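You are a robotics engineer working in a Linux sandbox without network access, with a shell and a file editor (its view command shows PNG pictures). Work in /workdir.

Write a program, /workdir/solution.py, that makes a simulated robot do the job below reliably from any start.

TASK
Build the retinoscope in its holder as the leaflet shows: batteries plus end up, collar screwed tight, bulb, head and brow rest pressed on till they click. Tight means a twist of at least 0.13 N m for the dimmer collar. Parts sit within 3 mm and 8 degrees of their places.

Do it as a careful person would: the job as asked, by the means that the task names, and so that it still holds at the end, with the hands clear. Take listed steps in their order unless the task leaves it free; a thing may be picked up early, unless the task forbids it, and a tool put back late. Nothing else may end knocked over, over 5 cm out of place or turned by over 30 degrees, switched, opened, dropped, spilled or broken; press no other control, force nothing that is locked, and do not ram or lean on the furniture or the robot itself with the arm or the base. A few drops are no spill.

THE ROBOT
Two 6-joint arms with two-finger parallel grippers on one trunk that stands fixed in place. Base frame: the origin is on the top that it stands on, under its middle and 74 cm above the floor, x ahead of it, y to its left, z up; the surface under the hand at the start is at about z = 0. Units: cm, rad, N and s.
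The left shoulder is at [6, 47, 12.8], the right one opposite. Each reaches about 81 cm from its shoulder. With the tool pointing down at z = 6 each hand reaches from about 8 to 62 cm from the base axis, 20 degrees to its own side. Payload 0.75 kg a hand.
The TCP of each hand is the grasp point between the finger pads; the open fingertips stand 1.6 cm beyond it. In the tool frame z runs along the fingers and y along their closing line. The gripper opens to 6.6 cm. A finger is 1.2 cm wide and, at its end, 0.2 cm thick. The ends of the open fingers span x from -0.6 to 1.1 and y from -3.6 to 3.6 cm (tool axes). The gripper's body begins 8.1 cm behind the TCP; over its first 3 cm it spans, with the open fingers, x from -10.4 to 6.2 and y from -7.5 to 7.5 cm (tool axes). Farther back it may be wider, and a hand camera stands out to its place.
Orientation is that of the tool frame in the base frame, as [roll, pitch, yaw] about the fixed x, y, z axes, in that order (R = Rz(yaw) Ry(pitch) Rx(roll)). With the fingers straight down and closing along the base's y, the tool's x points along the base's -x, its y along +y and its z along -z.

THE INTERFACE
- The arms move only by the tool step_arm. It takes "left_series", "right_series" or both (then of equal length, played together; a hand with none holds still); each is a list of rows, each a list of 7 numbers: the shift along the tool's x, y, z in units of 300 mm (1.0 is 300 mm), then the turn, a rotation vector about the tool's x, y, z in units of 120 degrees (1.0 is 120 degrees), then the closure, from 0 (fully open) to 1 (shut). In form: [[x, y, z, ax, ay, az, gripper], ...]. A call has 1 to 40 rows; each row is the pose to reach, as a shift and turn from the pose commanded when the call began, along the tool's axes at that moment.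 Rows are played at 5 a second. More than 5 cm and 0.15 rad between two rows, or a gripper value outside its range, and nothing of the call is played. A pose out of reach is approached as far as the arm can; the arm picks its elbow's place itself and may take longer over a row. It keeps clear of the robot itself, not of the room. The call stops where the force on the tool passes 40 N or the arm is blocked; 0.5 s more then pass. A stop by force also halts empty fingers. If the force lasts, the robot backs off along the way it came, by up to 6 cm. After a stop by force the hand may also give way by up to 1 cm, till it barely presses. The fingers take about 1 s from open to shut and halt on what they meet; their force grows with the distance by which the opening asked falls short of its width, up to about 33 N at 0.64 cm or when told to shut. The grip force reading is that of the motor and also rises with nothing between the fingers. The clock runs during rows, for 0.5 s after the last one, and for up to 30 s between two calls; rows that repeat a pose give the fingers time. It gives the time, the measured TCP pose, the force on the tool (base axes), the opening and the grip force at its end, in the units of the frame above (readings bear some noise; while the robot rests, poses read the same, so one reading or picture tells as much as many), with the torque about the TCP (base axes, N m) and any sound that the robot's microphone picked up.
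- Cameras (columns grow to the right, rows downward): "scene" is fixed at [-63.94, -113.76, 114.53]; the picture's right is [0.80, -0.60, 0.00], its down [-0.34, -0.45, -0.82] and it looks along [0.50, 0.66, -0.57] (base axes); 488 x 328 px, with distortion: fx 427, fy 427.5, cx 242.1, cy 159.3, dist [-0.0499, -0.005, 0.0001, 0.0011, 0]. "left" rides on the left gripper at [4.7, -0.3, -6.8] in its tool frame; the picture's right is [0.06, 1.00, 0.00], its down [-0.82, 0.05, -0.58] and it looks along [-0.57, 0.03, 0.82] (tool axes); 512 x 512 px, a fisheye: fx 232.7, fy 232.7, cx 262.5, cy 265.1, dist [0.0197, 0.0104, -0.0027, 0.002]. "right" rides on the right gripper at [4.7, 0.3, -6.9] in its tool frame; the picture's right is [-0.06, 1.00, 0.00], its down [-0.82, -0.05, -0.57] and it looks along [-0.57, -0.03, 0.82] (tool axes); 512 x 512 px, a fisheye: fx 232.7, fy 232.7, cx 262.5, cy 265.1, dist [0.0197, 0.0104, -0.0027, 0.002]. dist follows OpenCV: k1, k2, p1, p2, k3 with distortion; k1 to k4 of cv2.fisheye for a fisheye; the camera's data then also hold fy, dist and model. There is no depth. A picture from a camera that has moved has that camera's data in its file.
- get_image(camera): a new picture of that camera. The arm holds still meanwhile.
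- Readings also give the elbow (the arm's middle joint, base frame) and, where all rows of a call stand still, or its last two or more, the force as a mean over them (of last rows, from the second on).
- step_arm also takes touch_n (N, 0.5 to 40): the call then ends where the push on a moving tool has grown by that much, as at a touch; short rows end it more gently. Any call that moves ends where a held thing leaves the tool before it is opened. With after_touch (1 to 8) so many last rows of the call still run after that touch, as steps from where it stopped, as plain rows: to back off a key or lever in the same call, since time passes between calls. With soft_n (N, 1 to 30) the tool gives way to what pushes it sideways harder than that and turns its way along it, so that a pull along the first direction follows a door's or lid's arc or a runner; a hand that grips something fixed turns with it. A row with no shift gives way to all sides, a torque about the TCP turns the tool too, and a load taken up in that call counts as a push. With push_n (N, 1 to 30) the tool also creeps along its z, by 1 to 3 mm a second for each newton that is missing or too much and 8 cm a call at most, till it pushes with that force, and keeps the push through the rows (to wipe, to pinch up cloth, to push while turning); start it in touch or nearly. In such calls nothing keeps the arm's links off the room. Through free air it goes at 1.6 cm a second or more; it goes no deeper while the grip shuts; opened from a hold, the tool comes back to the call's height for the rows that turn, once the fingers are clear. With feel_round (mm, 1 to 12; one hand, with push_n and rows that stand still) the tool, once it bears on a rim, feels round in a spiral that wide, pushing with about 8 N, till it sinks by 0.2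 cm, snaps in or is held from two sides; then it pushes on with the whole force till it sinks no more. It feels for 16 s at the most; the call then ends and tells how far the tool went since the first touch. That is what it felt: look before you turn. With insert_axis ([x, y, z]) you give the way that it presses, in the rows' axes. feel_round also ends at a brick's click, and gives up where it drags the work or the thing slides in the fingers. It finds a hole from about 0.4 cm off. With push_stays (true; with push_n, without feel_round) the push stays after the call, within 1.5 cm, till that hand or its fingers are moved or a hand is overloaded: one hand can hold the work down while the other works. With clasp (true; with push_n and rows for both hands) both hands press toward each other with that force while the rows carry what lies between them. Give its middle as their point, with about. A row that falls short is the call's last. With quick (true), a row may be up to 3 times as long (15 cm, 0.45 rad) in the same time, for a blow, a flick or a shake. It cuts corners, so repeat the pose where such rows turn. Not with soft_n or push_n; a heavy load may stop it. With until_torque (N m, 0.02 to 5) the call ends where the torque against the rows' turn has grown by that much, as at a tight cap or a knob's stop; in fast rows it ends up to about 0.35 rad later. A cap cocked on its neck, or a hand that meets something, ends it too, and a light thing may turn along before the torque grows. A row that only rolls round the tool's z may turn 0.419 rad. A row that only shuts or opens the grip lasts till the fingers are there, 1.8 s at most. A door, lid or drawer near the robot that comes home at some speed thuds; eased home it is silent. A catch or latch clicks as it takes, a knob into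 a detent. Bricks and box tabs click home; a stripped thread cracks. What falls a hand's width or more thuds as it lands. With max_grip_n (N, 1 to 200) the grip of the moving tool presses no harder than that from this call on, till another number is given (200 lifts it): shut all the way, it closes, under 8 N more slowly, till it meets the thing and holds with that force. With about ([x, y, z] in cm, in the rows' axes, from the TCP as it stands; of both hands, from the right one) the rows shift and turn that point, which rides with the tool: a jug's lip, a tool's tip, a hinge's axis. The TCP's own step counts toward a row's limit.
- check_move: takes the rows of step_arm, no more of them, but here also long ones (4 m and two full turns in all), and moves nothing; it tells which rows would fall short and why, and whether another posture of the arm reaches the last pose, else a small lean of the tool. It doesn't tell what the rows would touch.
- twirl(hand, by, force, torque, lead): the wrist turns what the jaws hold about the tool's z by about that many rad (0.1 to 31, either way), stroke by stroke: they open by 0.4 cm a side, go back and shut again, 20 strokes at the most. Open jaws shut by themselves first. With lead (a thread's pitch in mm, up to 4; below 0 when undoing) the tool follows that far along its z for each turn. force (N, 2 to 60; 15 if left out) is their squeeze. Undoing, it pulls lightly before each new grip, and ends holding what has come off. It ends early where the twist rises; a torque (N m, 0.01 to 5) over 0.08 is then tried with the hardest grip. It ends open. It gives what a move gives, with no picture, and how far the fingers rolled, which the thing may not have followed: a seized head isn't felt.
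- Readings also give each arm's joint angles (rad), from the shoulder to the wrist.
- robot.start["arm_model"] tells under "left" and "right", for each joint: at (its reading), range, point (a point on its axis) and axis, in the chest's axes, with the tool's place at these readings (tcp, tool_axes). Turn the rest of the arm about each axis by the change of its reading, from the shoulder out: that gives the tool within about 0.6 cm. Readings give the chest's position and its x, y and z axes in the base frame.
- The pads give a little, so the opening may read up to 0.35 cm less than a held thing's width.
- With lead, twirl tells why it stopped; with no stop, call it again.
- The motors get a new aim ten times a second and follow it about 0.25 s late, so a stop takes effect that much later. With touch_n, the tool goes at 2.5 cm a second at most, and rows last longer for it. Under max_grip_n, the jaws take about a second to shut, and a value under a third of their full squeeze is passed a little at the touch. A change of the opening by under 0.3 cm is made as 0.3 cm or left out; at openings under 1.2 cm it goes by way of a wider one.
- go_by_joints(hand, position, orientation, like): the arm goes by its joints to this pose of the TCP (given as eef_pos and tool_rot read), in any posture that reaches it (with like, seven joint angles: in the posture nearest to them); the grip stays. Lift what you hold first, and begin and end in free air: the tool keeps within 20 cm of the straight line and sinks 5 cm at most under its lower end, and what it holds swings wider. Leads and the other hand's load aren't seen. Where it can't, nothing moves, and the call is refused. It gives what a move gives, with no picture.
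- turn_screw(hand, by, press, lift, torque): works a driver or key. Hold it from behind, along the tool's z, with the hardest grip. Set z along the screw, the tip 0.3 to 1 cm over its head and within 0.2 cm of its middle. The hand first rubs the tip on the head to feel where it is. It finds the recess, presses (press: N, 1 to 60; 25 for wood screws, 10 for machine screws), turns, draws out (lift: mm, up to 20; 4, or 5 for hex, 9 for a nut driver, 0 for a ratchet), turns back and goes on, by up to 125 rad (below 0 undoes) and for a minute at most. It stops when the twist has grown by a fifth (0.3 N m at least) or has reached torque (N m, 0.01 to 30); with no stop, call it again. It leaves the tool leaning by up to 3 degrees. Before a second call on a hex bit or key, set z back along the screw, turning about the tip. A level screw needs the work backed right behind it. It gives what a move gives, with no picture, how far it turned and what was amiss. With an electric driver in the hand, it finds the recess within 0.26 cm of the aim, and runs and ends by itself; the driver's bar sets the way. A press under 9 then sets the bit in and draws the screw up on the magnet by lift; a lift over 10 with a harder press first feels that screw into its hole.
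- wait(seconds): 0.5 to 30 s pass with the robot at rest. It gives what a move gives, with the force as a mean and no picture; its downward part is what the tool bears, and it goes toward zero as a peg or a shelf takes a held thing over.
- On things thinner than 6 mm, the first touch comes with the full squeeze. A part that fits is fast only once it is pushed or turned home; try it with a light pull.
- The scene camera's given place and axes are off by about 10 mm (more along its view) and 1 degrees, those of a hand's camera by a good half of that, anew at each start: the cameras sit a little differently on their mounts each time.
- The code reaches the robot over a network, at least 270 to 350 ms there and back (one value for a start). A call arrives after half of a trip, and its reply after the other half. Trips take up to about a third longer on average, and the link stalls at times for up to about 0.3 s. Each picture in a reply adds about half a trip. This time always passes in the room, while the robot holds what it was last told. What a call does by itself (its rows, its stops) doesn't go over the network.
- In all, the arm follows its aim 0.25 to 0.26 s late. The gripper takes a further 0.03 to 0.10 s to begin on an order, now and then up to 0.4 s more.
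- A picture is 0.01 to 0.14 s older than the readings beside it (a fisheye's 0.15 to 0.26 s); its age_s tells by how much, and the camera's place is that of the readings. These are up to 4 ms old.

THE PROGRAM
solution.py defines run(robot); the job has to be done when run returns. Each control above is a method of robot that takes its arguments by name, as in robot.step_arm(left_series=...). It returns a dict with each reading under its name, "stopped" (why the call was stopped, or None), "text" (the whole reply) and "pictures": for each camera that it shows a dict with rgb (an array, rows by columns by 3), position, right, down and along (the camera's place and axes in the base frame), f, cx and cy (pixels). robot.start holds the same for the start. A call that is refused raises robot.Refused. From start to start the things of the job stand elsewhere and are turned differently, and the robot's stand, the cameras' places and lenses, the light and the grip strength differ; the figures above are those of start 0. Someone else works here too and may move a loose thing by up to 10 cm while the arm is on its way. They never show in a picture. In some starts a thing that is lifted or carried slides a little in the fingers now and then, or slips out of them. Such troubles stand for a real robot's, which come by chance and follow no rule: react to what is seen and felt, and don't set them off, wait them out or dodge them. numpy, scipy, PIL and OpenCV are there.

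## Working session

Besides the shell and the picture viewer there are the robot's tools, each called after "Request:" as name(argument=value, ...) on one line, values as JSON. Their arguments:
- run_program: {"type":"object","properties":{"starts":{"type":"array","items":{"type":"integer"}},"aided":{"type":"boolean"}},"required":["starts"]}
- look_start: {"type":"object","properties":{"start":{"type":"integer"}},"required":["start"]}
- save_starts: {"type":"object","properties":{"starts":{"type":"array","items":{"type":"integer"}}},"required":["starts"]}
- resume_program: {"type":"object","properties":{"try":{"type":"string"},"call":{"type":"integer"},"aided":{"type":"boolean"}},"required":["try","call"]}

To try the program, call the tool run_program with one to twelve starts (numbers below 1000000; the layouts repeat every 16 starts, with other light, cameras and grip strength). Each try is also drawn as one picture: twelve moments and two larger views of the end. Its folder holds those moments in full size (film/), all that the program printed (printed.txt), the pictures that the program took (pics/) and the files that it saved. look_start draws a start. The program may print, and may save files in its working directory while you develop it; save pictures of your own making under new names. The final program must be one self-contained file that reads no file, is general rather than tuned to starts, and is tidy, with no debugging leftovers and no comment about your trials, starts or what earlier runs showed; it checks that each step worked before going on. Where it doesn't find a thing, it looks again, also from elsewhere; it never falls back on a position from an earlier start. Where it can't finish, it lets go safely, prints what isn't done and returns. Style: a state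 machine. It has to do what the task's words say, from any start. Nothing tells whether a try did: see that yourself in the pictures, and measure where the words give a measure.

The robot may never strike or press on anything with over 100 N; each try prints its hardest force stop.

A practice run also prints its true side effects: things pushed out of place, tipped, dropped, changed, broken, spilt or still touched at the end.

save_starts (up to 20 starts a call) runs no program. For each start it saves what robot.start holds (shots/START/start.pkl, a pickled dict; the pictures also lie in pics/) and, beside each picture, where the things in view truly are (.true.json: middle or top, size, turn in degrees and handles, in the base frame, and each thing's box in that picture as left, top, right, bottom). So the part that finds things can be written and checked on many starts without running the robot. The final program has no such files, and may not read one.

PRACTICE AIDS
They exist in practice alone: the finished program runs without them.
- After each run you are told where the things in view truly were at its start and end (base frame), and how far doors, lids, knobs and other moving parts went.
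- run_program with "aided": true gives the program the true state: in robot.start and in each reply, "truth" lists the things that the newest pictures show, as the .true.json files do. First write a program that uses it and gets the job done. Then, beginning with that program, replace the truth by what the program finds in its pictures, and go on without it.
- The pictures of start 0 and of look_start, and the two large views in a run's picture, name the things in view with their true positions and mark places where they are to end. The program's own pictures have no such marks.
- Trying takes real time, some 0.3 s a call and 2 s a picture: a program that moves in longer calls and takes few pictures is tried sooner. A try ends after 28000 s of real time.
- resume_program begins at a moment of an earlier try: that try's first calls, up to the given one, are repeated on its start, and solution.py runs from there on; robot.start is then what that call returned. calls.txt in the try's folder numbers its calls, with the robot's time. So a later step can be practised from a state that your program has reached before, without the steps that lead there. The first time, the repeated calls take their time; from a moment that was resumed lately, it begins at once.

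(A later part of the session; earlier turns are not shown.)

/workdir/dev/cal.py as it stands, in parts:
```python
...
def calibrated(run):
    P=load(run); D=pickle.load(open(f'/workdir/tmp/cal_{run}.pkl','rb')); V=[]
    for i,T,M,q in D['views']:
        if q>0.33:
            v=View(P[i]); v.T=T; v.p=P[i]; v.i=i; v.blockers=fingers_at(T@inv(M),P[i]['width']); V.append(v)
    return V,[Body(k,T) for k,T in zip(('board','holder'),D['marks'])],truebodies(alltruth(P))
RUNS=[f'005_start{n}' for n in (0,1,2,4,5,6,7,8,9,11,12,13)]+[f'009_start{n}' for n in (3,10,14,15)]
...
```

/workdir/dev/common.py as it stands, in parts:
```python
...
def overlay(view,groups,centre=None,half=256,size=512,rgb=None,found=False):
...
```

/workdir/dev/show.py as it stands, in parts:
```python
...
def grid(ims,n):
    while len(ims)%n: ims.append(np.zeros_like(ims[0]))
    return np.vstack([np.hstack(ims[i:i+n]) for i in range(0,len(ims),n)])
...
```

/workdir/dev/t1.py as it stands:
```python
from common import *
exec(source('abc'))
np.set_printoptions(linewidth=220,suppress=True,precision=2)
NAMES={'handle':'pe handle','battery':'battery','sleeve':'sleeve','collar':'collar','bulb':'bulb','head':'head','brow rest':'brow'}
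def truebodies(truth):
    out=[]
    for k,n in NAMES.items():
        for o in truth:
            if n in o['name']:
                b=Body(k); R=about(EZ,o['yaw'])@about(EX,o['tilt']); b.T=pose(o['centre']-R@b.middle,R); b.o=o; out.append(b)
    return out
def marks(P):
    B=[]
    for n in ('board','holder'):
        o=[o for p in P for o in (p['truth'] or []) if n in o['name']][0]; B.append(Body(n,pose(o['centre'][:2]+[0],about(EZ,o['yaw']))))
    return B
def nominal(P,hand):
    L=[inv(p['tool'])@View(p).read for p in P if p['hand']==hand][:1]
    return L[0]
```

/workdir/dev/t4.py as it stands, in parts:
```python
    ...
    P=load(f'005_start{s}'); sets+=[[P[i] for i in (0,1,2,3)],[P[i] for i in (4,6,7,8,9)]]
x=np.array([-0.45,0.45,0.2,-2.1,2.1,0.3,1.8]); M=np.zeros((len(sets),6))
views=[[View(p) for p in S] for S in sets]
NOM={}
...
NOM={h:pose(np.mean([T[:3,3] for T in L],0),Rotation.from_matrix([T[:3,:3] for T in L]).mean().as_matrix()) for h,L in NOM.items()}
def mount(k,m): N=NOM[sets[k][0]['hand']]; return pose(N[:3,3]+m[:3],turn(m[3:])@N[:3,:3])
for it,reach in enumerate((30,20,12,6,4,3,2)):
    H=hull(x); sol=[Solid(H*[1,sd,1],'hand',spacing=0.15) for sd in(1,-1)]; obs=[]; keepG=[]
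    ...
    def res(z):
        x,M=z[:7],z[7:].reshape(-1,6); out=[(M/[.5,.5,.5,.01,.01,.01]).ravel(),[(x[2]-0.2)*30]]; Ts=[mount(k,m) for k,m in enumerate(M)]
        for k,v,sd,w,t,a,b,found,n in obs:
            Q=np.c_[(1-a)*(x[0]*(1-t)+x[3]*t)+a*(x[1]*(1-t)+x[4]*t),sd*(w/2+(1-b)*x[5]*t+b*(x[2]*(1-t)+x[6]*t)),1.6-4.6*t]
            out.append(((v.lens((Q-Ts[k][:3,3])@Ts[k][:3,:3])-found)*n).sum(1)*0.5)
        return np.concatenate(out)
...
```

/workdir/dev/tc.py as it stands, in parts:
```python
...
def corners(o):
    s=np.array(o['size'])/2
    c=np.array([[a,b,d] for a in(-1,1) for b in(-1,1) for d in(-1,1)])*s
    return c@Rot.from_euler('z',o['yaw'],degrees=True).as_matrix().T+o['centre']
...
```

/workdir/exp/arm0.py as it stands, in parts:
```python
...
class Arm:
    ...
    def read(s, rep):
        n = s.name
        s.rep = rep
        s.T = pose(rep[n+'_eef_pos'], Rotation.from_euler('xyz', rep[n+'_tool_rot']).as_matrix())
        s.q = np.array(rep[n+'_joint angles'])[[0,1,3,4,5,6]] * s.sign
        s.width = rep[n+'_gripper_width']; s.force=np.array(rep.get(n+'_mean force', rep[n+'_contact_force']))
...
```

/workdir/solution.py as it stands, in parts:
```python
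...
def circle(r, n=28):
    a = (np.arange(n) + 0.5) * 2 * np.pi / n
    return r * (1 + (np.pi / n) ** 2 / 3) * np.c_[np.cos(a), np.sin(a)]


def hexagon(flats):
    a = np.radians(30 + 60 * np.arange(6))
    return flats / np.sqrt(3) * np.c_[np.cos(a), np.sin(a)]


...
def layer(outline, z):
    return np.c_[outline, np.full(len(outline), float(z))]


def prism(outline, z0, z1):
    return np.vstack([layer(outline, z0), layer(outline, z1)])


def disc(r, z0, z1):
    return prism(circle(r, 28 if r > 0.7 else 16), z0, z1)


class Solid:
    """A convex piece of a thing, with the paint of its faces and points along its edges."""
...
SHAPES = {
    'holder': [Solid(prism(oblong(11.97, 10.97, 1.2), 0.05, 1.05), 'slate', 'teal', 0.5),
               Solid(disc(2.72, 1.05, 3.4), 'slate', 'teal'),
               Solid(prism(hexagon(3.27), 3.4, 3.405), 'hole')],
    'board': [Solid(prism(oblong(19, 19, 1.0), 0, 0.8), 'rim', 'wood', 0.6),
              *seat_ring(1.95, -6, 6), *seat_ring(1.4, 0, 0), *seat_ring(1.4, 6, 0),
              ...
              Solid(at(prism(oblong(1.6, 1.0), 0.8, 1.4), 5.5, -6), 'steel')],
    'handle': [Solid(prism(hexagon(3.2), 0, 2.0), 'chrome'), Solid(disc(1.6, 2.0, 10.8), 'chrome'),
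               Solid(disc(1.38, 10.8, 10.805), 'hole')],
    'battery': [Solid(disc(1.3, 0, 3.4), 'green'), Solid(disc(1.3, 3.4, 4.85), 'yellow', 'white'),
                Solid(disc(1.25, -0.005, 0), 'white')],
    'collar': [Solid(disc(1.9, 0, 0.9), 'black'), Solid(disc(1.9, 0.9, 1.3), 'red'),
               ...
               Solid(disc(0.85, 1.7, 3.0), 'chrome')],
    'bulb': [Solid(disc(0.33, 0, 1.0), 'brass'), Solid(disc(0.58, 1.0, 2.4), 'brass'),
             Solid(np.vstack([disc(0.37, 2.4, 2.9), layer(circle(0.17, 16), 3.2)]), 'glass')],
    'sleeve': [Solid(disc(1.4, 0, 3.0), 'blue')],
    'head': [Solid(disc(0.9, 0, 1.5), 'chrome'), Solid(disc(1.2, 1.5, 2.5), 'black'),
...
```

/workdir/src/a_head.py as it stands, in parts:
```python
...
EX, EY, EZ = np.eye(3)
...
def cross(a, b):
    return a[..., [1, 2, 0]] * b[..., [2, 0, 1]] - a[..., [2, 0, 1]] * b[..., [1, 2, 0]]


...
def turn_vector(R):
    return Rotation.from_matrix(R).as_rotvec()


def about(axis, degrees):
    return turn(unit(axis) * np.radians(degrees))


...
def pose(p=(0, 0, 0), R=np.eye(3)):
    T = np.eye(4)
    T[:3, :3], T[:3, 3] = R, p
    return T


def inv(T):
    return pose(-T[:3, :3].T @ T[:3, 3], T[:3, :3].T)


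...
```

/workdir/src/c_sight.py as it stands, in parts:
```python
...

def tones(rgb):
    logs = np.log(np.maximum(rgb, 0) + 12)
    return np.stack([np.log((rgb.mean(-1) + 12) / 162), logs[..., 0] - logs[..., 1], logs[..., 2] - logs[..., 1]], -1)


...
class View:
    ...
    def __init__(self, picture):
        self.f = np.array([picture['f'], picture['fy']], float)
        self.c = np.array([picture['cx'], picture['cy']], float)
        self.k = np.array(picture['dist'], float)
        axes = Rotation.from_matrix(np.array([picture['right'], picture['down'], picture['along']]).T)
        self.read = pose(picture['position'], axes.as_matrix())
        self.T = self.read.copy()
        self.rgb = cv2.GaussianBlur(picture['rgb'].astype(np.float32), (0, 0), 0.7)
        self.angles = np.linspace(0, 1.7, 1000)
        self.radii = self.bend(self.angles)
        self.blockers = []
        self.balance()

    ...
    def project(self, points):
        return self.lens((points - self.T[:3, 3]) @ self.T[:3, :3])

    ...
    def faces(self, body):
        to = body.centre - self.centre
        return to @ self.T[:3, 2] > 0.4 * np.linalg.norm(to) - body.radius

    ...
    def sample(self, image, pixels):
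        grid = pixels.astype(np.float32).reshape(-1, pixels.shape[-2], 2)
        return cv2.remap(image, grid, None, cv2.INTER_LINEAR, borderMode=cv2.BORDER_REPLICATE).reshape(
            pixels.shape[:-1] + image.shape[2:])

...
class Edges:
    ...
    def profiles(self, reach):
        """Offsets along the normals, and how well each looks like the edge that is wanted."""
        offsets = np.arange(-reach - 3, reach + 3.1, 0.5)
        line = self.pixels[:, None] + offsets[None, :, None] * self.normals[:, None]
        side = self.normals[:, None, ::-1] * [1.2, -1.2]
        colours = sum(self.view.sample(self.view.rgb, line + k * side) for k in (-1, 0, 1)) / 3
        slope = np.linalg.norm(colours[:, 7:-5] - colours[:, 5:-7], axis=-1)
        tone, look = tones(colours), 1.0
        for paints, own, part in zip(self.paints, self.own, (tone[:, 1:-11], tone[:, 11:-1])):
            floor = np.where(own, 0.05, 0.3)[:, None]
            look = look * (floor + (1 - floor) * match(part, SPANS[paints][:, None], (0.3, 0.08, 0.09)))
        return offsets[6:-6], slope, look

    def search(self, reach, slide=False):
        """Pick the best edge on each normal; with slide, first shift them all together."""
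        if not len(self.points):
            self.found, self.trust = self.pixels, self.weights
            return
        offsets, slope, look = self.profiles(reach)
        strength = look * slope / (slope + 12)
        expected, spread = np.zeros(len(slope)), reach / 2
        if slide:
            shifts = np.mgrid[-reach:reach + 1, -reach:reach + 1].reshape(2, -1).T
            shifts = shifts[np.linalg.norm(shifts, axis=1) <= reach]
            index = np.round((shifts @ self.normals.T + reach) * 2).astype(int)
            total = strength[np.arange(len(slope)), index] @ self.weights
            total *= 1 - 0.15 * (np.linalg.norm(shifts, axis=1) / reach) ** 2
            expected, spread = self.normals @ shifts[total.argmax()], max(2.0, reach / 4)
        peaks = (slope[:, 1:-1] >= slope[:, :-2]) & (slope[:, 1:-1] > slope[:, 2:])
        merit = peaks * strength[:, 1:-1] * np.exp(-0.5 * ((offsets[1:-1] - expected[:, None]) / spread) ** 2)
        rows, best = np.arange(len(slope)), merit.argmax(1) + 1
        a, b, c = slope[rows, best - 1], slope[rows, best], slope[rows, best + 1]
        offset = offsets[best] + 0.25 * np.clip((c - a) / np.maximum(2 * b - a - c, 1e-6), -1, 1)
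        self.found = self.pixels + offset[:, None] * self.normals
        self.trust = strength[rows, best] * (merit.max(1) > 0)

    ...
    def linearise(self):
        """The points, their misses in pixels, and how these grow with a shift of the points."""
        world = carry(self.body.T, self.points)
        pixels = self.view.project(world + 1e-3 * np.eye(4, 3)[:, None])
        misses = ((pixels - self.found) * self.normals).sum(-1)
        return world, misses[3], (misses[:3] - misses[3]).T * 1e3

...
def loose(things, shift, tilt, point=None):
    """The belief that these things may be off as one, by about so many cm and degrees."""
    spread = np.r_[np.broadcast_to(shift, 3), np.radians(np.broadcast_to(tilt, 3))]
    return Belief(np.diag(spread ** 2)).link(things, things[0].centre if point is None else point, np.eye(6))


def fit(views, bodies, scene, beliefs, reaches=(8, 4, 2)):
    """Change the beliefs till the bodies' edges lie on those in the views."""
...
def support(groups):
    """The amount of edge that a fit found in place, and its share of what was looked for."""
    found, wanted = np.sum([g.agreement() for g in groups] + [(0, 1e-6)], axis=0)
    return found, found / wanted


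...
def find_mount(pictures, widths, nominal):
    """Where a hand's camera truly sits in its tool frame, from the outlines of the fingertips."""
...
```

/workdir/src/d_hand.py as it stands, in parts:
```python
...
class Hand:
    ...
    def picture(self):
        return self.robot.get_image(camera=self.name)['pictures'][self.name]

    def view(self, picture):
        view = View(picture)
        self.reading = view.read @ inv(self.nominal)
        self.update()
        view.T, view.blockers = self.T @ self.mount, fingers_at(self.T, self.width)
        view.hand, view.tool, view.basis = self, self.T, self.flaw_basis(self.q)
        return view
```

View /workdir/tmp/m.png

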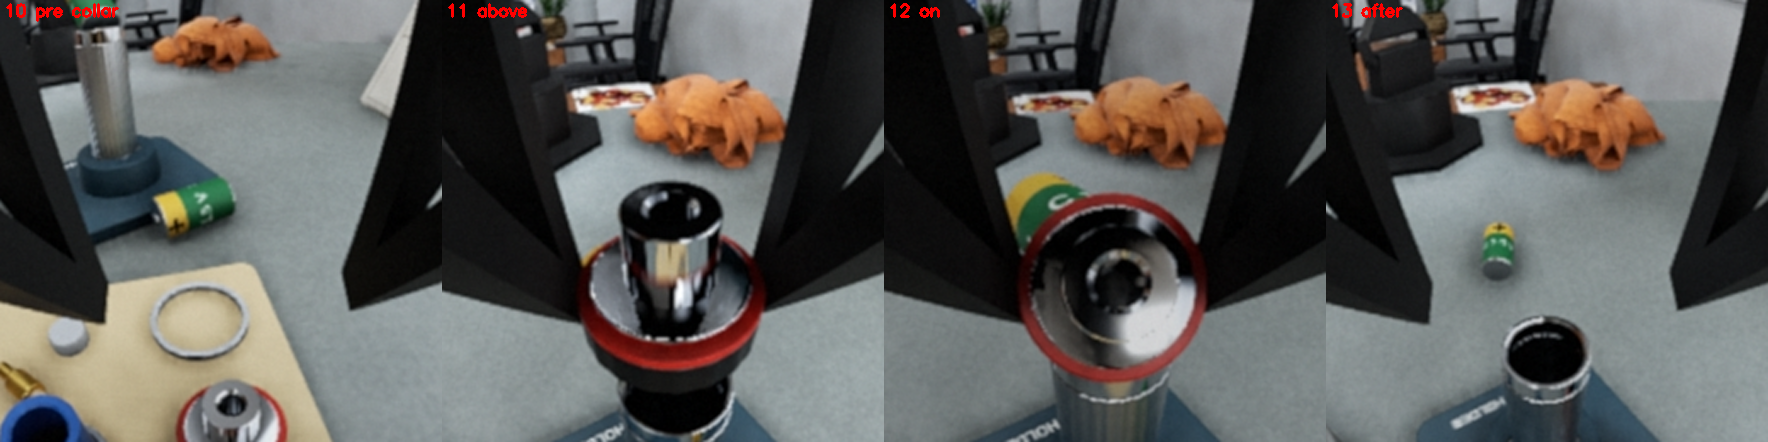

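```bash
cd /workdir; cat > dev/shape.py <<'E'
"""joint refinement of solid dimensions given calibrated views; usage: shape.py kind"""
from cal import *
def problems_for(kind,runs=RUNS):
    out=[]
    for run in runs:
        V,B,parts=calibrated(run)
        for b in parts:
            if b.kind!=kind: continue
            o=b.o; W=[v for v in V if v.faces(b) and np.linalg.norm(v.centre-b.centre)<30]
            if kind in('head','brow rest','handle'):
                cands=[]
                rolls=(0,180) if kind!='handle' else ((0,) if o['tilt']<5 else (0,20,40))
                R0=b.T[:3,:3]
                for tiltaxis in ([R0] if o['tilt']<5 else [about(EZ,o['yaw'])@about(EX,sg*o['tilt']) for sg in(1,-1)]+[about(EZ,o['yaw'])@about(EY,sg*o['tilt']) for sg in(1,-1)]):
                    for r in rolls:
                        R=tiltaxis@about(EZ,r); b.T=pose(o['centre']-R@b.middle,R)
                        G=fit(W[:8],[b],B+parts,[loose([b],0.05,1.5)],(3,2)); cands.append((support(G)[0],b.T))
                b.T=max(cands,key=lambda c:c[0])[1]
            elif o['tilt']>5:
                cands=[]
                for yaw in range(0,360,20):
                    R=about(EZ,yaw)@about(EX,o['tilt']); b.T=pose(o['centre']-R@b.middle,R)
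                    G=fit(W[:5],[b],B+parts,[loose([b],0.05,(2,2,10))],(4,2)); cands.append((support(G)[0],b.T))
                b.T=max(cands,key=lambda c:c[0])[1]
            if o['tilt']==0: b.T[2,3]=round((o['centre'][2]-b.middle[2])*10)/10
            bel=[loose([b],(0.1,0.1,0.01 if o['tilt']==0 else 0.04),(0.2,0.2,2) if o['tilt']==0 else 2)]
            G=fit(W,[b],B+parts,bel,(3,2,2)); out.append((G,bel,run,b))
    return out
def refine(problems,kind,fixed=()):
    S=SHAPES[kind]; keys=('hx','hy','z0','z1','x','y'); N=6*len(S)+1
    A=np.zeros((N,N)); rhs=np.zeros(N); res=[]
    for G,(bel,),run,b in problems:
        H=np.zeros((6+N,6+N)); g=np.zeros(6+N); H[:6,:6]=bel.firmness; g[:6]=bel.firmness@bel.moved
        for e in G:
            world,miss,slope=e.linearise(); w=e.weights*e.trust/(1+(miss/0.6)**2); res.append(miss[e.trust>0.4])
            J=np.zeros((len(miss),6+N)); J[:,:6]=np.c_[slope,cross(world-b.centre,slope)]; L=slope@b.T[:3,:3]
            for i,s in enumerate(S):
                m=(np.abs(e.points[:,None]-s.points[None]).sum(2)<1e-9).any(1)
                lo,hi=s.corners.min(0),s.corners.max(0); u=(e.points[m]-(lo+hi)/2)/(hi-lo)*2; k=6+6*i; flat=hi[2]-lo[2]<0.02
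                if abs((hi-lo)[0]-(hi-lo)[1])<0.01: J[m,k]=L[m,0]*u[:,0]+L[m,1]*u[:,1]
                else: J[m,k]=L[m,0]*u[:,0]; J[m,k+1]=L[m,1]*u[:,1]
                J[m,k+2]=0 if flat else L[m,2]*(1-u[:,2])/2; J[m,k+3]=L[m,2]*(1 if flat else (1+u[:,2])/2)
                if kind in('head','brow rest'): J[m,k+4]=L[m,0]; J[m,k+5]=L[m,1]
            a,c=(np.log(e.view.sample(e.view.rgb,(e.found+sg*2*e.normals)[None])[0].mean(-1)+12) for sg in(1,-1))
            J[:,-1]=np.clip(a-c,-1.5,1.5)
            H+=J.T@(w[:,None]*J); g+=J.T@(w*miss)
        Hi=np.linalg.inv(H[:6,:6]); A+=H[6:,6:]-H[6:,:6]@Hi@H[:6,6:]; rhs+=g[6:]-H[6:,:6]@Hi@g[:6]
    pri=np.r_[np.full(N-1,1/0.2**2),1e9 if 'bias' in fixed else 1]
    C=np.linalg.inv(A+np.diag(pri)); d=-C@rhs; sd=np.sqrt(np.diag(C))
    print(kind,'med',np.median(abs(np.concatenate(res))).round(2),'bias px',d[-1].round(2),'sup',np.array([support(p[0])[1] for p in problems]))
    for i,s in enumerate(S):
        lo,hi=s.corners.min(0),s.corners.max(0); v=np.r_[(hi-lo)[:2]/2,lo[2],hi[2],((hi+lo)/2)[:2]]
        print('  %2d'%i,' '.join('%s %.2f%+.3f%s'%(a,v[m],d[6*i+m],'?' if sd[6*i+m]>0.02 else ' ') for m,a in enumerate(keys) if sd[6*i+m]<0.15))
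if __name__=='__main__':
    ims=[]
    for kind in sys.argv[1:]:
        Q=problems_for(kind); refine(Q,kind); refine(Q,kind,['bias'])
        best=sorted([(np.linalg.norm(g.view.centre-p[3].centre),i,id(g),g) for i,p in enumerate(Q) for g in p[0] if g.weights.sum()>0.6*max(h.weights.sum() for h in p[0])]); seen=set(); n=0
        for dist,i,_,g in best:
            if i in seen or n==6: continue
            seen.add(i); n+=1; ims.append(overlay(g.view,[g],g.view.project(g.body.centre),g.body.radius*1.15/dist*233,300))
    cv2.imwrite('tmp/m.png',grid(ims,6))
E
python3 - <<'E'
s=open('/workdir/src/b_shapes.py').read()
s=s.replace('''Solid(disc(1.6, 2.0, 10.8), 'chrome'),
               Solid(disc(1.38, 10.8, 10.805), 'hole')],''','''Solid(disc(1.6, 2.0, 9.8), 'chrome'),
               Solid(disc(1.55, 9.8, 10.8), 'chrome'), Solid(disc(1.38, 10.8, 10.805), 'hole')],''')
s=s.replace('''                Solid(disc(1.25, -0.005, 0), 'white')],''','''                Solid(disc(1.25, -0.005, 0), 'white'), Solid(disc(0.3, 4.85, 5.0), 'white')],''')
s=s.replace('''[Solid(disc(1.4, 0, 3.0), 'blue')]''','''[Solid(disc(1.4, 0, 3.0), 'blue'), Solid(disc(1.0, 3.0, 3.005), 'hole'), Solid(disc(1.0, -0.005, 0), 'hole')]''')
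open('/workdir/src/b_shapes.py','w').write(s)
E
cd /workdir; time python3 dev/shape.py handle battery collar sleeve
```

```text
handle med 0.41 bias px -0.24 sup [0.24 0.47 0.51 0.49 0.49 0.16 0.39 0.33 0.52 0.53 0.49 0.54 0.49 0.46 0.53 0.5 ]
   0 hx 1.60-0.015  hy 1.85-0.022  z0 0.00-0.000? z1 2.00+0.111?
   1 hx 1.60+0.003  z1 9.80-0.003?
   2 hx 1.55-0.003  z0 9.80-0.036? z1 10.80+0.004 
   3 hx 1.38+0.003  z1 10.80-0.020 
handle med 0.41 bias px -0.0 sup [0.24 0.47 0.51 0.49 0.49 0.16 0.39 0.33 0.52 0.53 0.49 0.54 0.49 0.46 0.53 0.5 ]
   0 hx 1.60-0.011  hy 1.85-0.021  z0 0.00-0.001? z1 2.00+0.101?
   1 hx 1.60-0.001  z1 9.80+0.023?
   2 hx 1.55-0.002  z0 9.80-0.027? z1 10.80+0.003 
   3 hx 1.38-0.021  z1 10.80-0.016 
battery med 0.46 bias px -0.02 sup [0.39 0.39 0.5  0.33 0.49 0.45 0.41 0.44 0.38 0.49 0.41 0.47 0.48 0.48 0.51 0.4  0.4  0.54 0.48 0.44 0.46 0.57 0.38 0.52 0.5  0.44 0.55 0.45 0.52 0.55 0.48 0.52]
   0 hx 1.30+0.006  z0 0.00+0.174? z1 3.40-0.006?
   1 hx 1.30-0.019  z0 3.40-0.006? z1 4.85-0.052 
   2 hx 1.25+0.003? z1 0.00+0.061?
   3 
battery med 0.46 bias px -0.0 sup [0.39 0.39 0.5  0.33 0.49 0.45 0.41 0.44 0.38 0.49 0.41 0.47 0.48 0.48 0.51 0.4  0.4  0.54 0.48 0.44 0.46 0.57 0.38 0.52 0.5  0.44 0.55 0.45 0.52 0.55 0.48 0.52]
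   0 hx 1.30+0.005  z0 0.00+0.177? z1 3.40-0.007?
   1 hx 1.30-0.018  z0 3.40-0.007? z1 4.85-0.052 
   2 hx 1.25+0.002? z1 0.00+0.061?
   3 
collar med 0.33 bias px -0.07 sup [0.37 0.28 0.46 0.43 0.46 0.47 0.43 0.42 0.32 0.39 0.41 0.46 0.38 0.36 0.36 0.35]
   0 hx 1.90+0.012  z0 0.00+0.091? z1 0.90+0.032?
   1 hx 1.90+0.008  z0 0.90+0.032? z1 1.30-0.129?
   2 hx 1.65-0.045  z0 1.30-0.015 
   3 hx 0.85+0.005? z1 3.00+0.011?
collar med 0.33 bias px -0.0 sup [0.37 0.28 0.46 0.43 0.46 0.47 0.43 0.42 0.32 0.39 0.41 0.46 0.38 0.36 0.36 0.35]
   0 hx 1.90+0.011  z0 0.00+0.105? z1 0.90+0.025?
   1 hx 1.90+0.007  z0 0.90+0.025? z1 1.30-0.130?
   2 hx 1.65-0.042  z0 1.30-0.017 
   3 hx 0.85+0.004? z1 3.00+0.011?
sleeve med 0.48 bias px -0.42 sup [0.38 0.53 0.51 0.42 0.47 0.48 0.4  0.46 0.46 0.46 0.47 0.49 0.39 0.41 0.42 0.45]
   0 hx 1.40-0.023  z0 0.00+0.000? z1 3.00-0.005 
   1 hx 1.00+0.022  z1 3.00-0.041?
   2 z1 0.00+0.046?
sleeve med 0.48 bias px -0.0 sup [0.38 0.53 0.51 0.42 0.47 0.48 0.4  0.46 0.46 0.46 0.47 0.49 0.39 0.41 0.42 0.45]
   0 hx 1.40-0.039  z0 0.00+0.061? z1 3.00+0.004 
   1 hx 1.00-0.016  z1 3.00-0.041?
   2 z1 0.00+0.038?
real	0m23.659s
user	0m21.735s
sys	0m1.815s
```

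View /workdir/tmp/m.png

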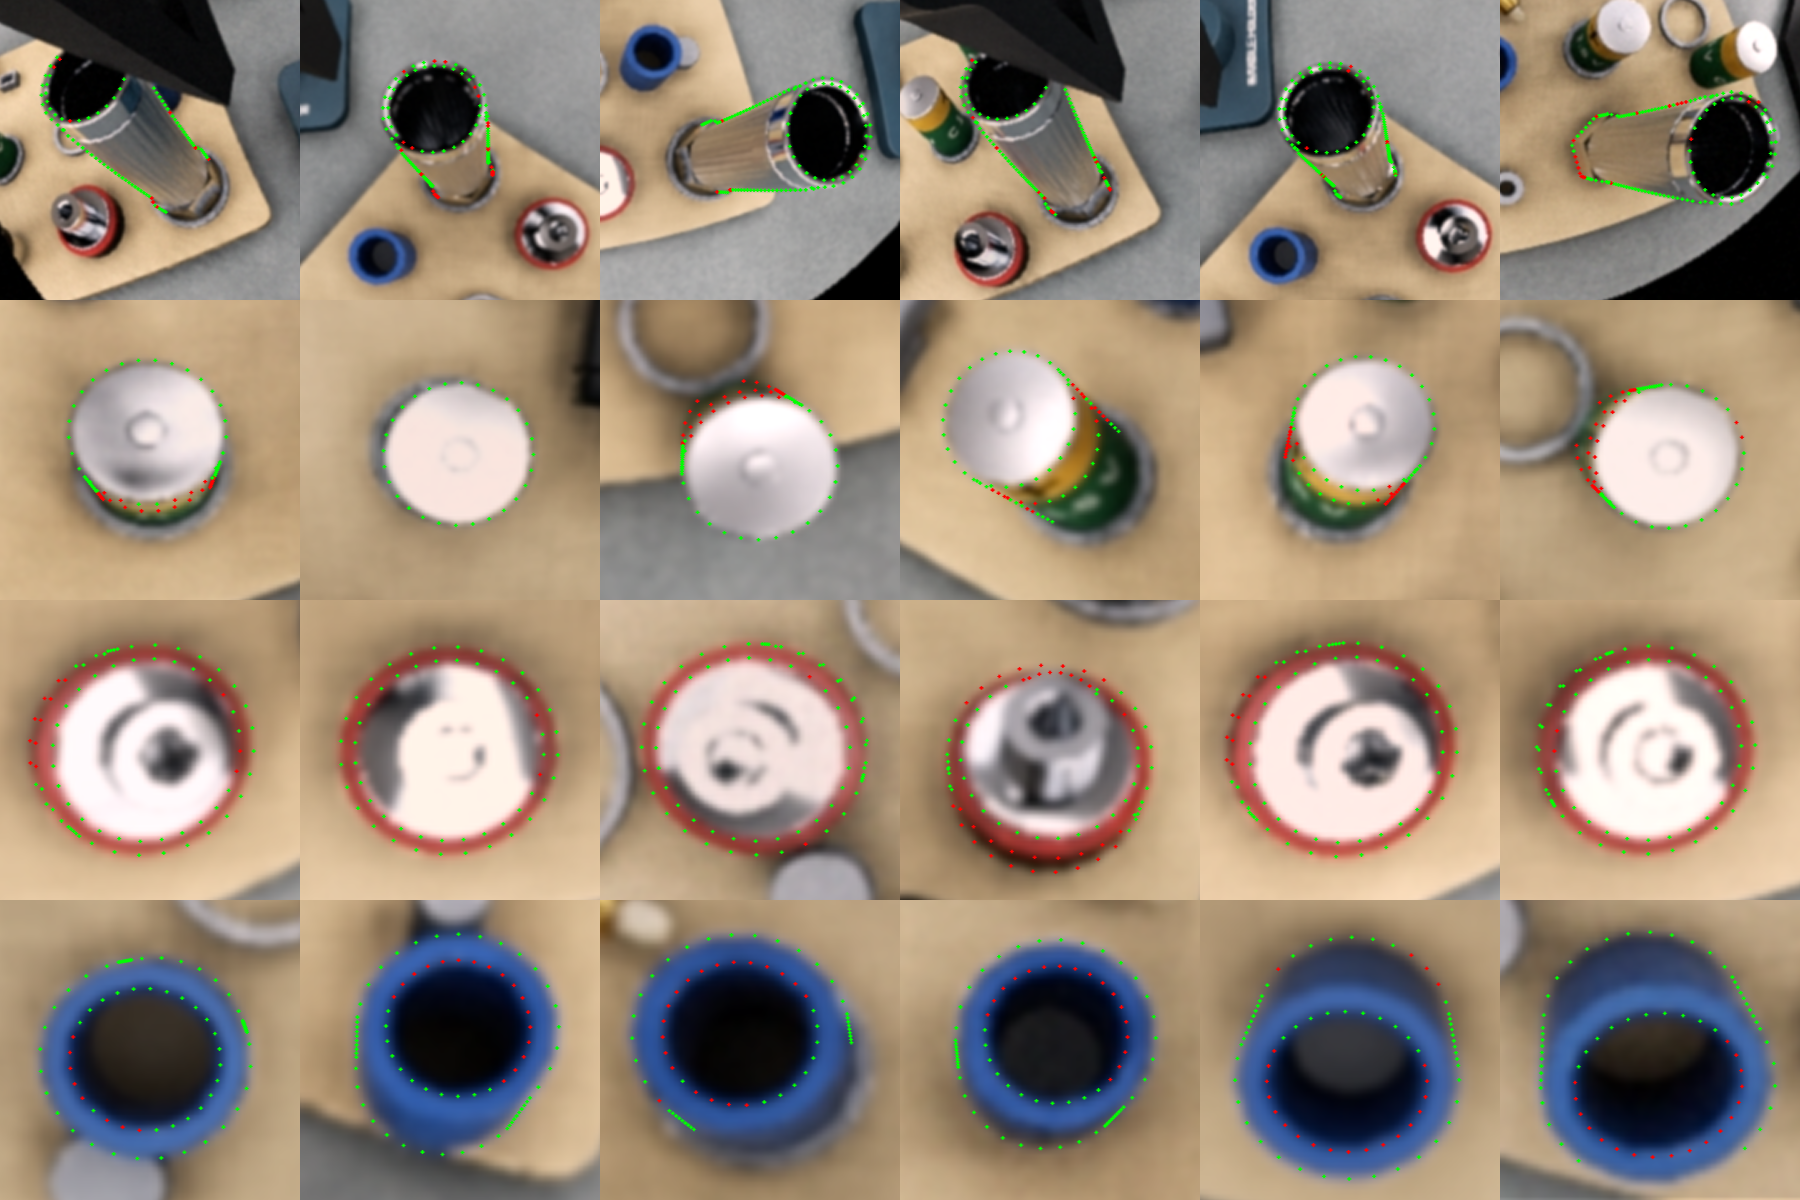

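```bash
cd /workdir; python3 - <<'E'
s=open('/workdir/src/b_shapes.py').read()
a=s.index("    'handle': [Solid"); b=s.index("    'bulb': [")
s=s[:a]+'''    'handle': [Solid(prism(hexagon(3.18), 0, 2.1), 'chrome'), Solid(disc(1.6, 2.1, 9.8), 'chrome'),
               Solid(disc(1.55, 9.8, 10.8), 'chrome'), Solid(disc(1.38, 10.8, 10.805), 'hole')],
    'battery': [Solid(disc(1.3, 0.06, 3.4), 'green'), Solid(disc(1.29, 3.4, 4.8), 'yellow', 'white'),
                Solid(disc(1.25, 0, 0.06), 'white'), Solid(disc(0.3, 4.8, 5.0), 'white')],
    'collar': [Solid(disc(1.9, 0, 0.9), 'black'), Solid(disc(1.9, 0.9, 1.2), 'red'),
               Solid(np.vstack([disc(1.6, 1.2, 1.3), layer(circle(0.85), 1.45)]), 'chrome'),
               Solid(disc(0.85, 1.45, 3.0), 'chrome')],
'''+s[b:]
open('/workdir/src/b_shapes.py','w').write(s)
s=open('/workdir/src/c_sight.py').read()
s=s.replace('''        slope = np.linalg.norm(colours[:, 7:-5] - colours[:, 5:-7], axis=-1)
''','''        light = (colours / 150) ** GAMMA
        slope = np.linalg.norm(light[:, 7:-5] - light[:, 5:-7], axis=-1)
        contrast = np.linalg.norm(colours[:, 7:-5] - colours[:, 5:-7], axis=-1)
''').replace('''        return offsets[6:-6], slope, look
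''','''        return offsets[6:-6], slope, look * contrast / (contrast + 12)
''').replace('''        offsets, slope, look = self.profiles(reach)
        strength = look * slope / (slope + 12)
''','''        offsets, slope, strength = self.profiles(reach)
''').replace("def tones(rgb):","GAMMA = float(__import__('os').environ.get('G',1.6))\n\n\ndef tones(rgb):")
open('/workdir/src/c_sight.py','w').write(s)
E
for g in 1.0 1.6 2.2; do echo G $g; G=$g python3 dev/shape.py handle battery sleeve | grep -v '^ ' | cut -c1-50; done
```

```text
G 1.0
handle med 0.4 bias px -0.24 sup [0.24 0.47 0.5  0
handle med 0.4 bias px -0.0 sup [0.24 0.47 0.5  0.
battery med 0.37 bias px 0.05 sup [0.42 0.42 0.53 
battery med 0.37 bias px 0.0 sup [0.42 0.42 0.53 0
sleeve med 0.48 bias px -0.42 sup [0.38 0.53 0.51 
sleeve med 0.48 bias px -0.0 sup [0.38 0.53 0.51 0
G 1.6
handle med 0.37 bias px -0.14 sup [0.24 0.47 0.51 
handle med 0.37 bias px -0.0 sup [0.24 0.47 0.51 0
battery med 0.37 bias px 0.26 sup [0.38 0.4  0.52 
battery med 0.37 bias px 0.0 sup [0.38 0.4  0.52 0
sleeve med 0.3 bias px -0.19 sup [0.41 0.55 0.51 0
sleeve med 0.3 bias px -0.0 sup [0.41 0.55 0.51 0.
G 2.2
handle med 0.38 bias px -0.07 sup [0.23 0.46 0.51 
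handle med 0.38 bias px -0.0 sup [0.23 0.46 0.51 0
battery med 0.44 bias px 0.44 sup [0.34 0.37 0.48 
battery med 0.44 bias px 0.0 sup [0.34 0.37 0.48 0
sleeve med 0.17 bias px -0.02 sup [0.4  0.51 0.49 
sleeve med 0.17 bias px -0.0 sup [0.4  0.51 0.49 0
```

```bash
cd /workdir; python3 - <<'E'
s=open('/workdir/src/c_sight.py').read()
s=s.replace("GAMMA = float(__import__('os').environ.get('G',1.6))","GAMMA = 2.2")
s=s.replace("cv2.GaussianBlur(picture['rgb'].astype(np.float32), (0, 0), 0.7)","cv2.GaussianBlur(picture['rgb'].astype(np.float32) ** GAMMA, (0, 0), 0.7) ** (1 / GAMMA)")
open('/workdir/src/c_sight.py','w').write(s)
s=open('/workdir/dev/t4.py').read()
s=s.replace("x=np.array([-0.45,0.45,0.2,-2.1,2.1,0.3,1.8])","x=np.array([-0.17,0.84,0.06,-1.52,1.82,0.29,1.94])").replace("(x[2]-0.2)*30","(x[2]-0.1)*30")
s=s.replace("for it,reach in enumerate((30,20,12,6,4,3,2)):","""for k,S in enumerate(sets):
    N=NOM[S[0]['hand']]; T=find_mount(S,[p['width'] for p in S],N); M[k]=np.r_[T[:3,3]-N[:3,3],turn_vector(T[:3,:3]@N[:3,:3].T)]
for it,reach in enumerate((4,3,2,2)):""")
open('/workdir/dev/t4.py','w').write(s)
E
python3 dev/t4.py | grep -v '^ \['
```

```text
[-0.22  0.85  0.03 -1.49  1.81  0.26  1.92] 0.13082522563056526
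[-0.21  0.87 -0.02 -1.48  1.8   0.26  1.94] 0.11370496542267276
[-0.18  0.89 -0.03 -1.51  1.82  0.27  1.97] 0.1114136920423445
[-0.17  0.89 -0.03 -1.52  1.82  0.28  1.97] 0.10827110566982537
[[-0.04 -0.22 -1.24  0.26 -0.01 -0.28]
mean [-0.   -0.03 -0.09 -0.   -0.   -0.  ] sd [0.4  0.27 0.71 0.01 0.01 0.01]
left [ 4.71 -0.28 -6.82]
right [ 4.71  0.28 -6.76]
```

```bash
cd /workdir; ls; wc -l src/* exp/* dev/*
```

```text
dev
exp
pics
runs
shots
solution.py
src
start0
tmp
   85 src/a_head.py
  196 src/b_shapes.py
  258 src/c_sight.py
  170 src/d_hand.py
   60 exp/arm0.py
   29 exp/e10.py
   30 exp/e2.py
   20 exp/e3.py
   36 exp/e4.py
   14 exp/e5.py
    7 exp/e6.py
   21 exp/e7.py
   23 exp/e8.py
   16 exp/e9.py
  116 exp/lab.py
   34 dev/cal.py
   29 dev/common.py
   15 dev/crop.py
    8 dev/lay.py
   62 dev/shape.py
   13 dev/show.py
   19 dev/t1.py
   11 dev/t10.py
   13 dev/t2.py
   33 dev/t3.py
   42 dev/t4.py
   10 dev/t5.py
   21 dev/t6.py
   31 dev/t7.py
   34 dev/t8.py
    7 dev/t9.py
   33 dev/tc.py
 1496 total
```

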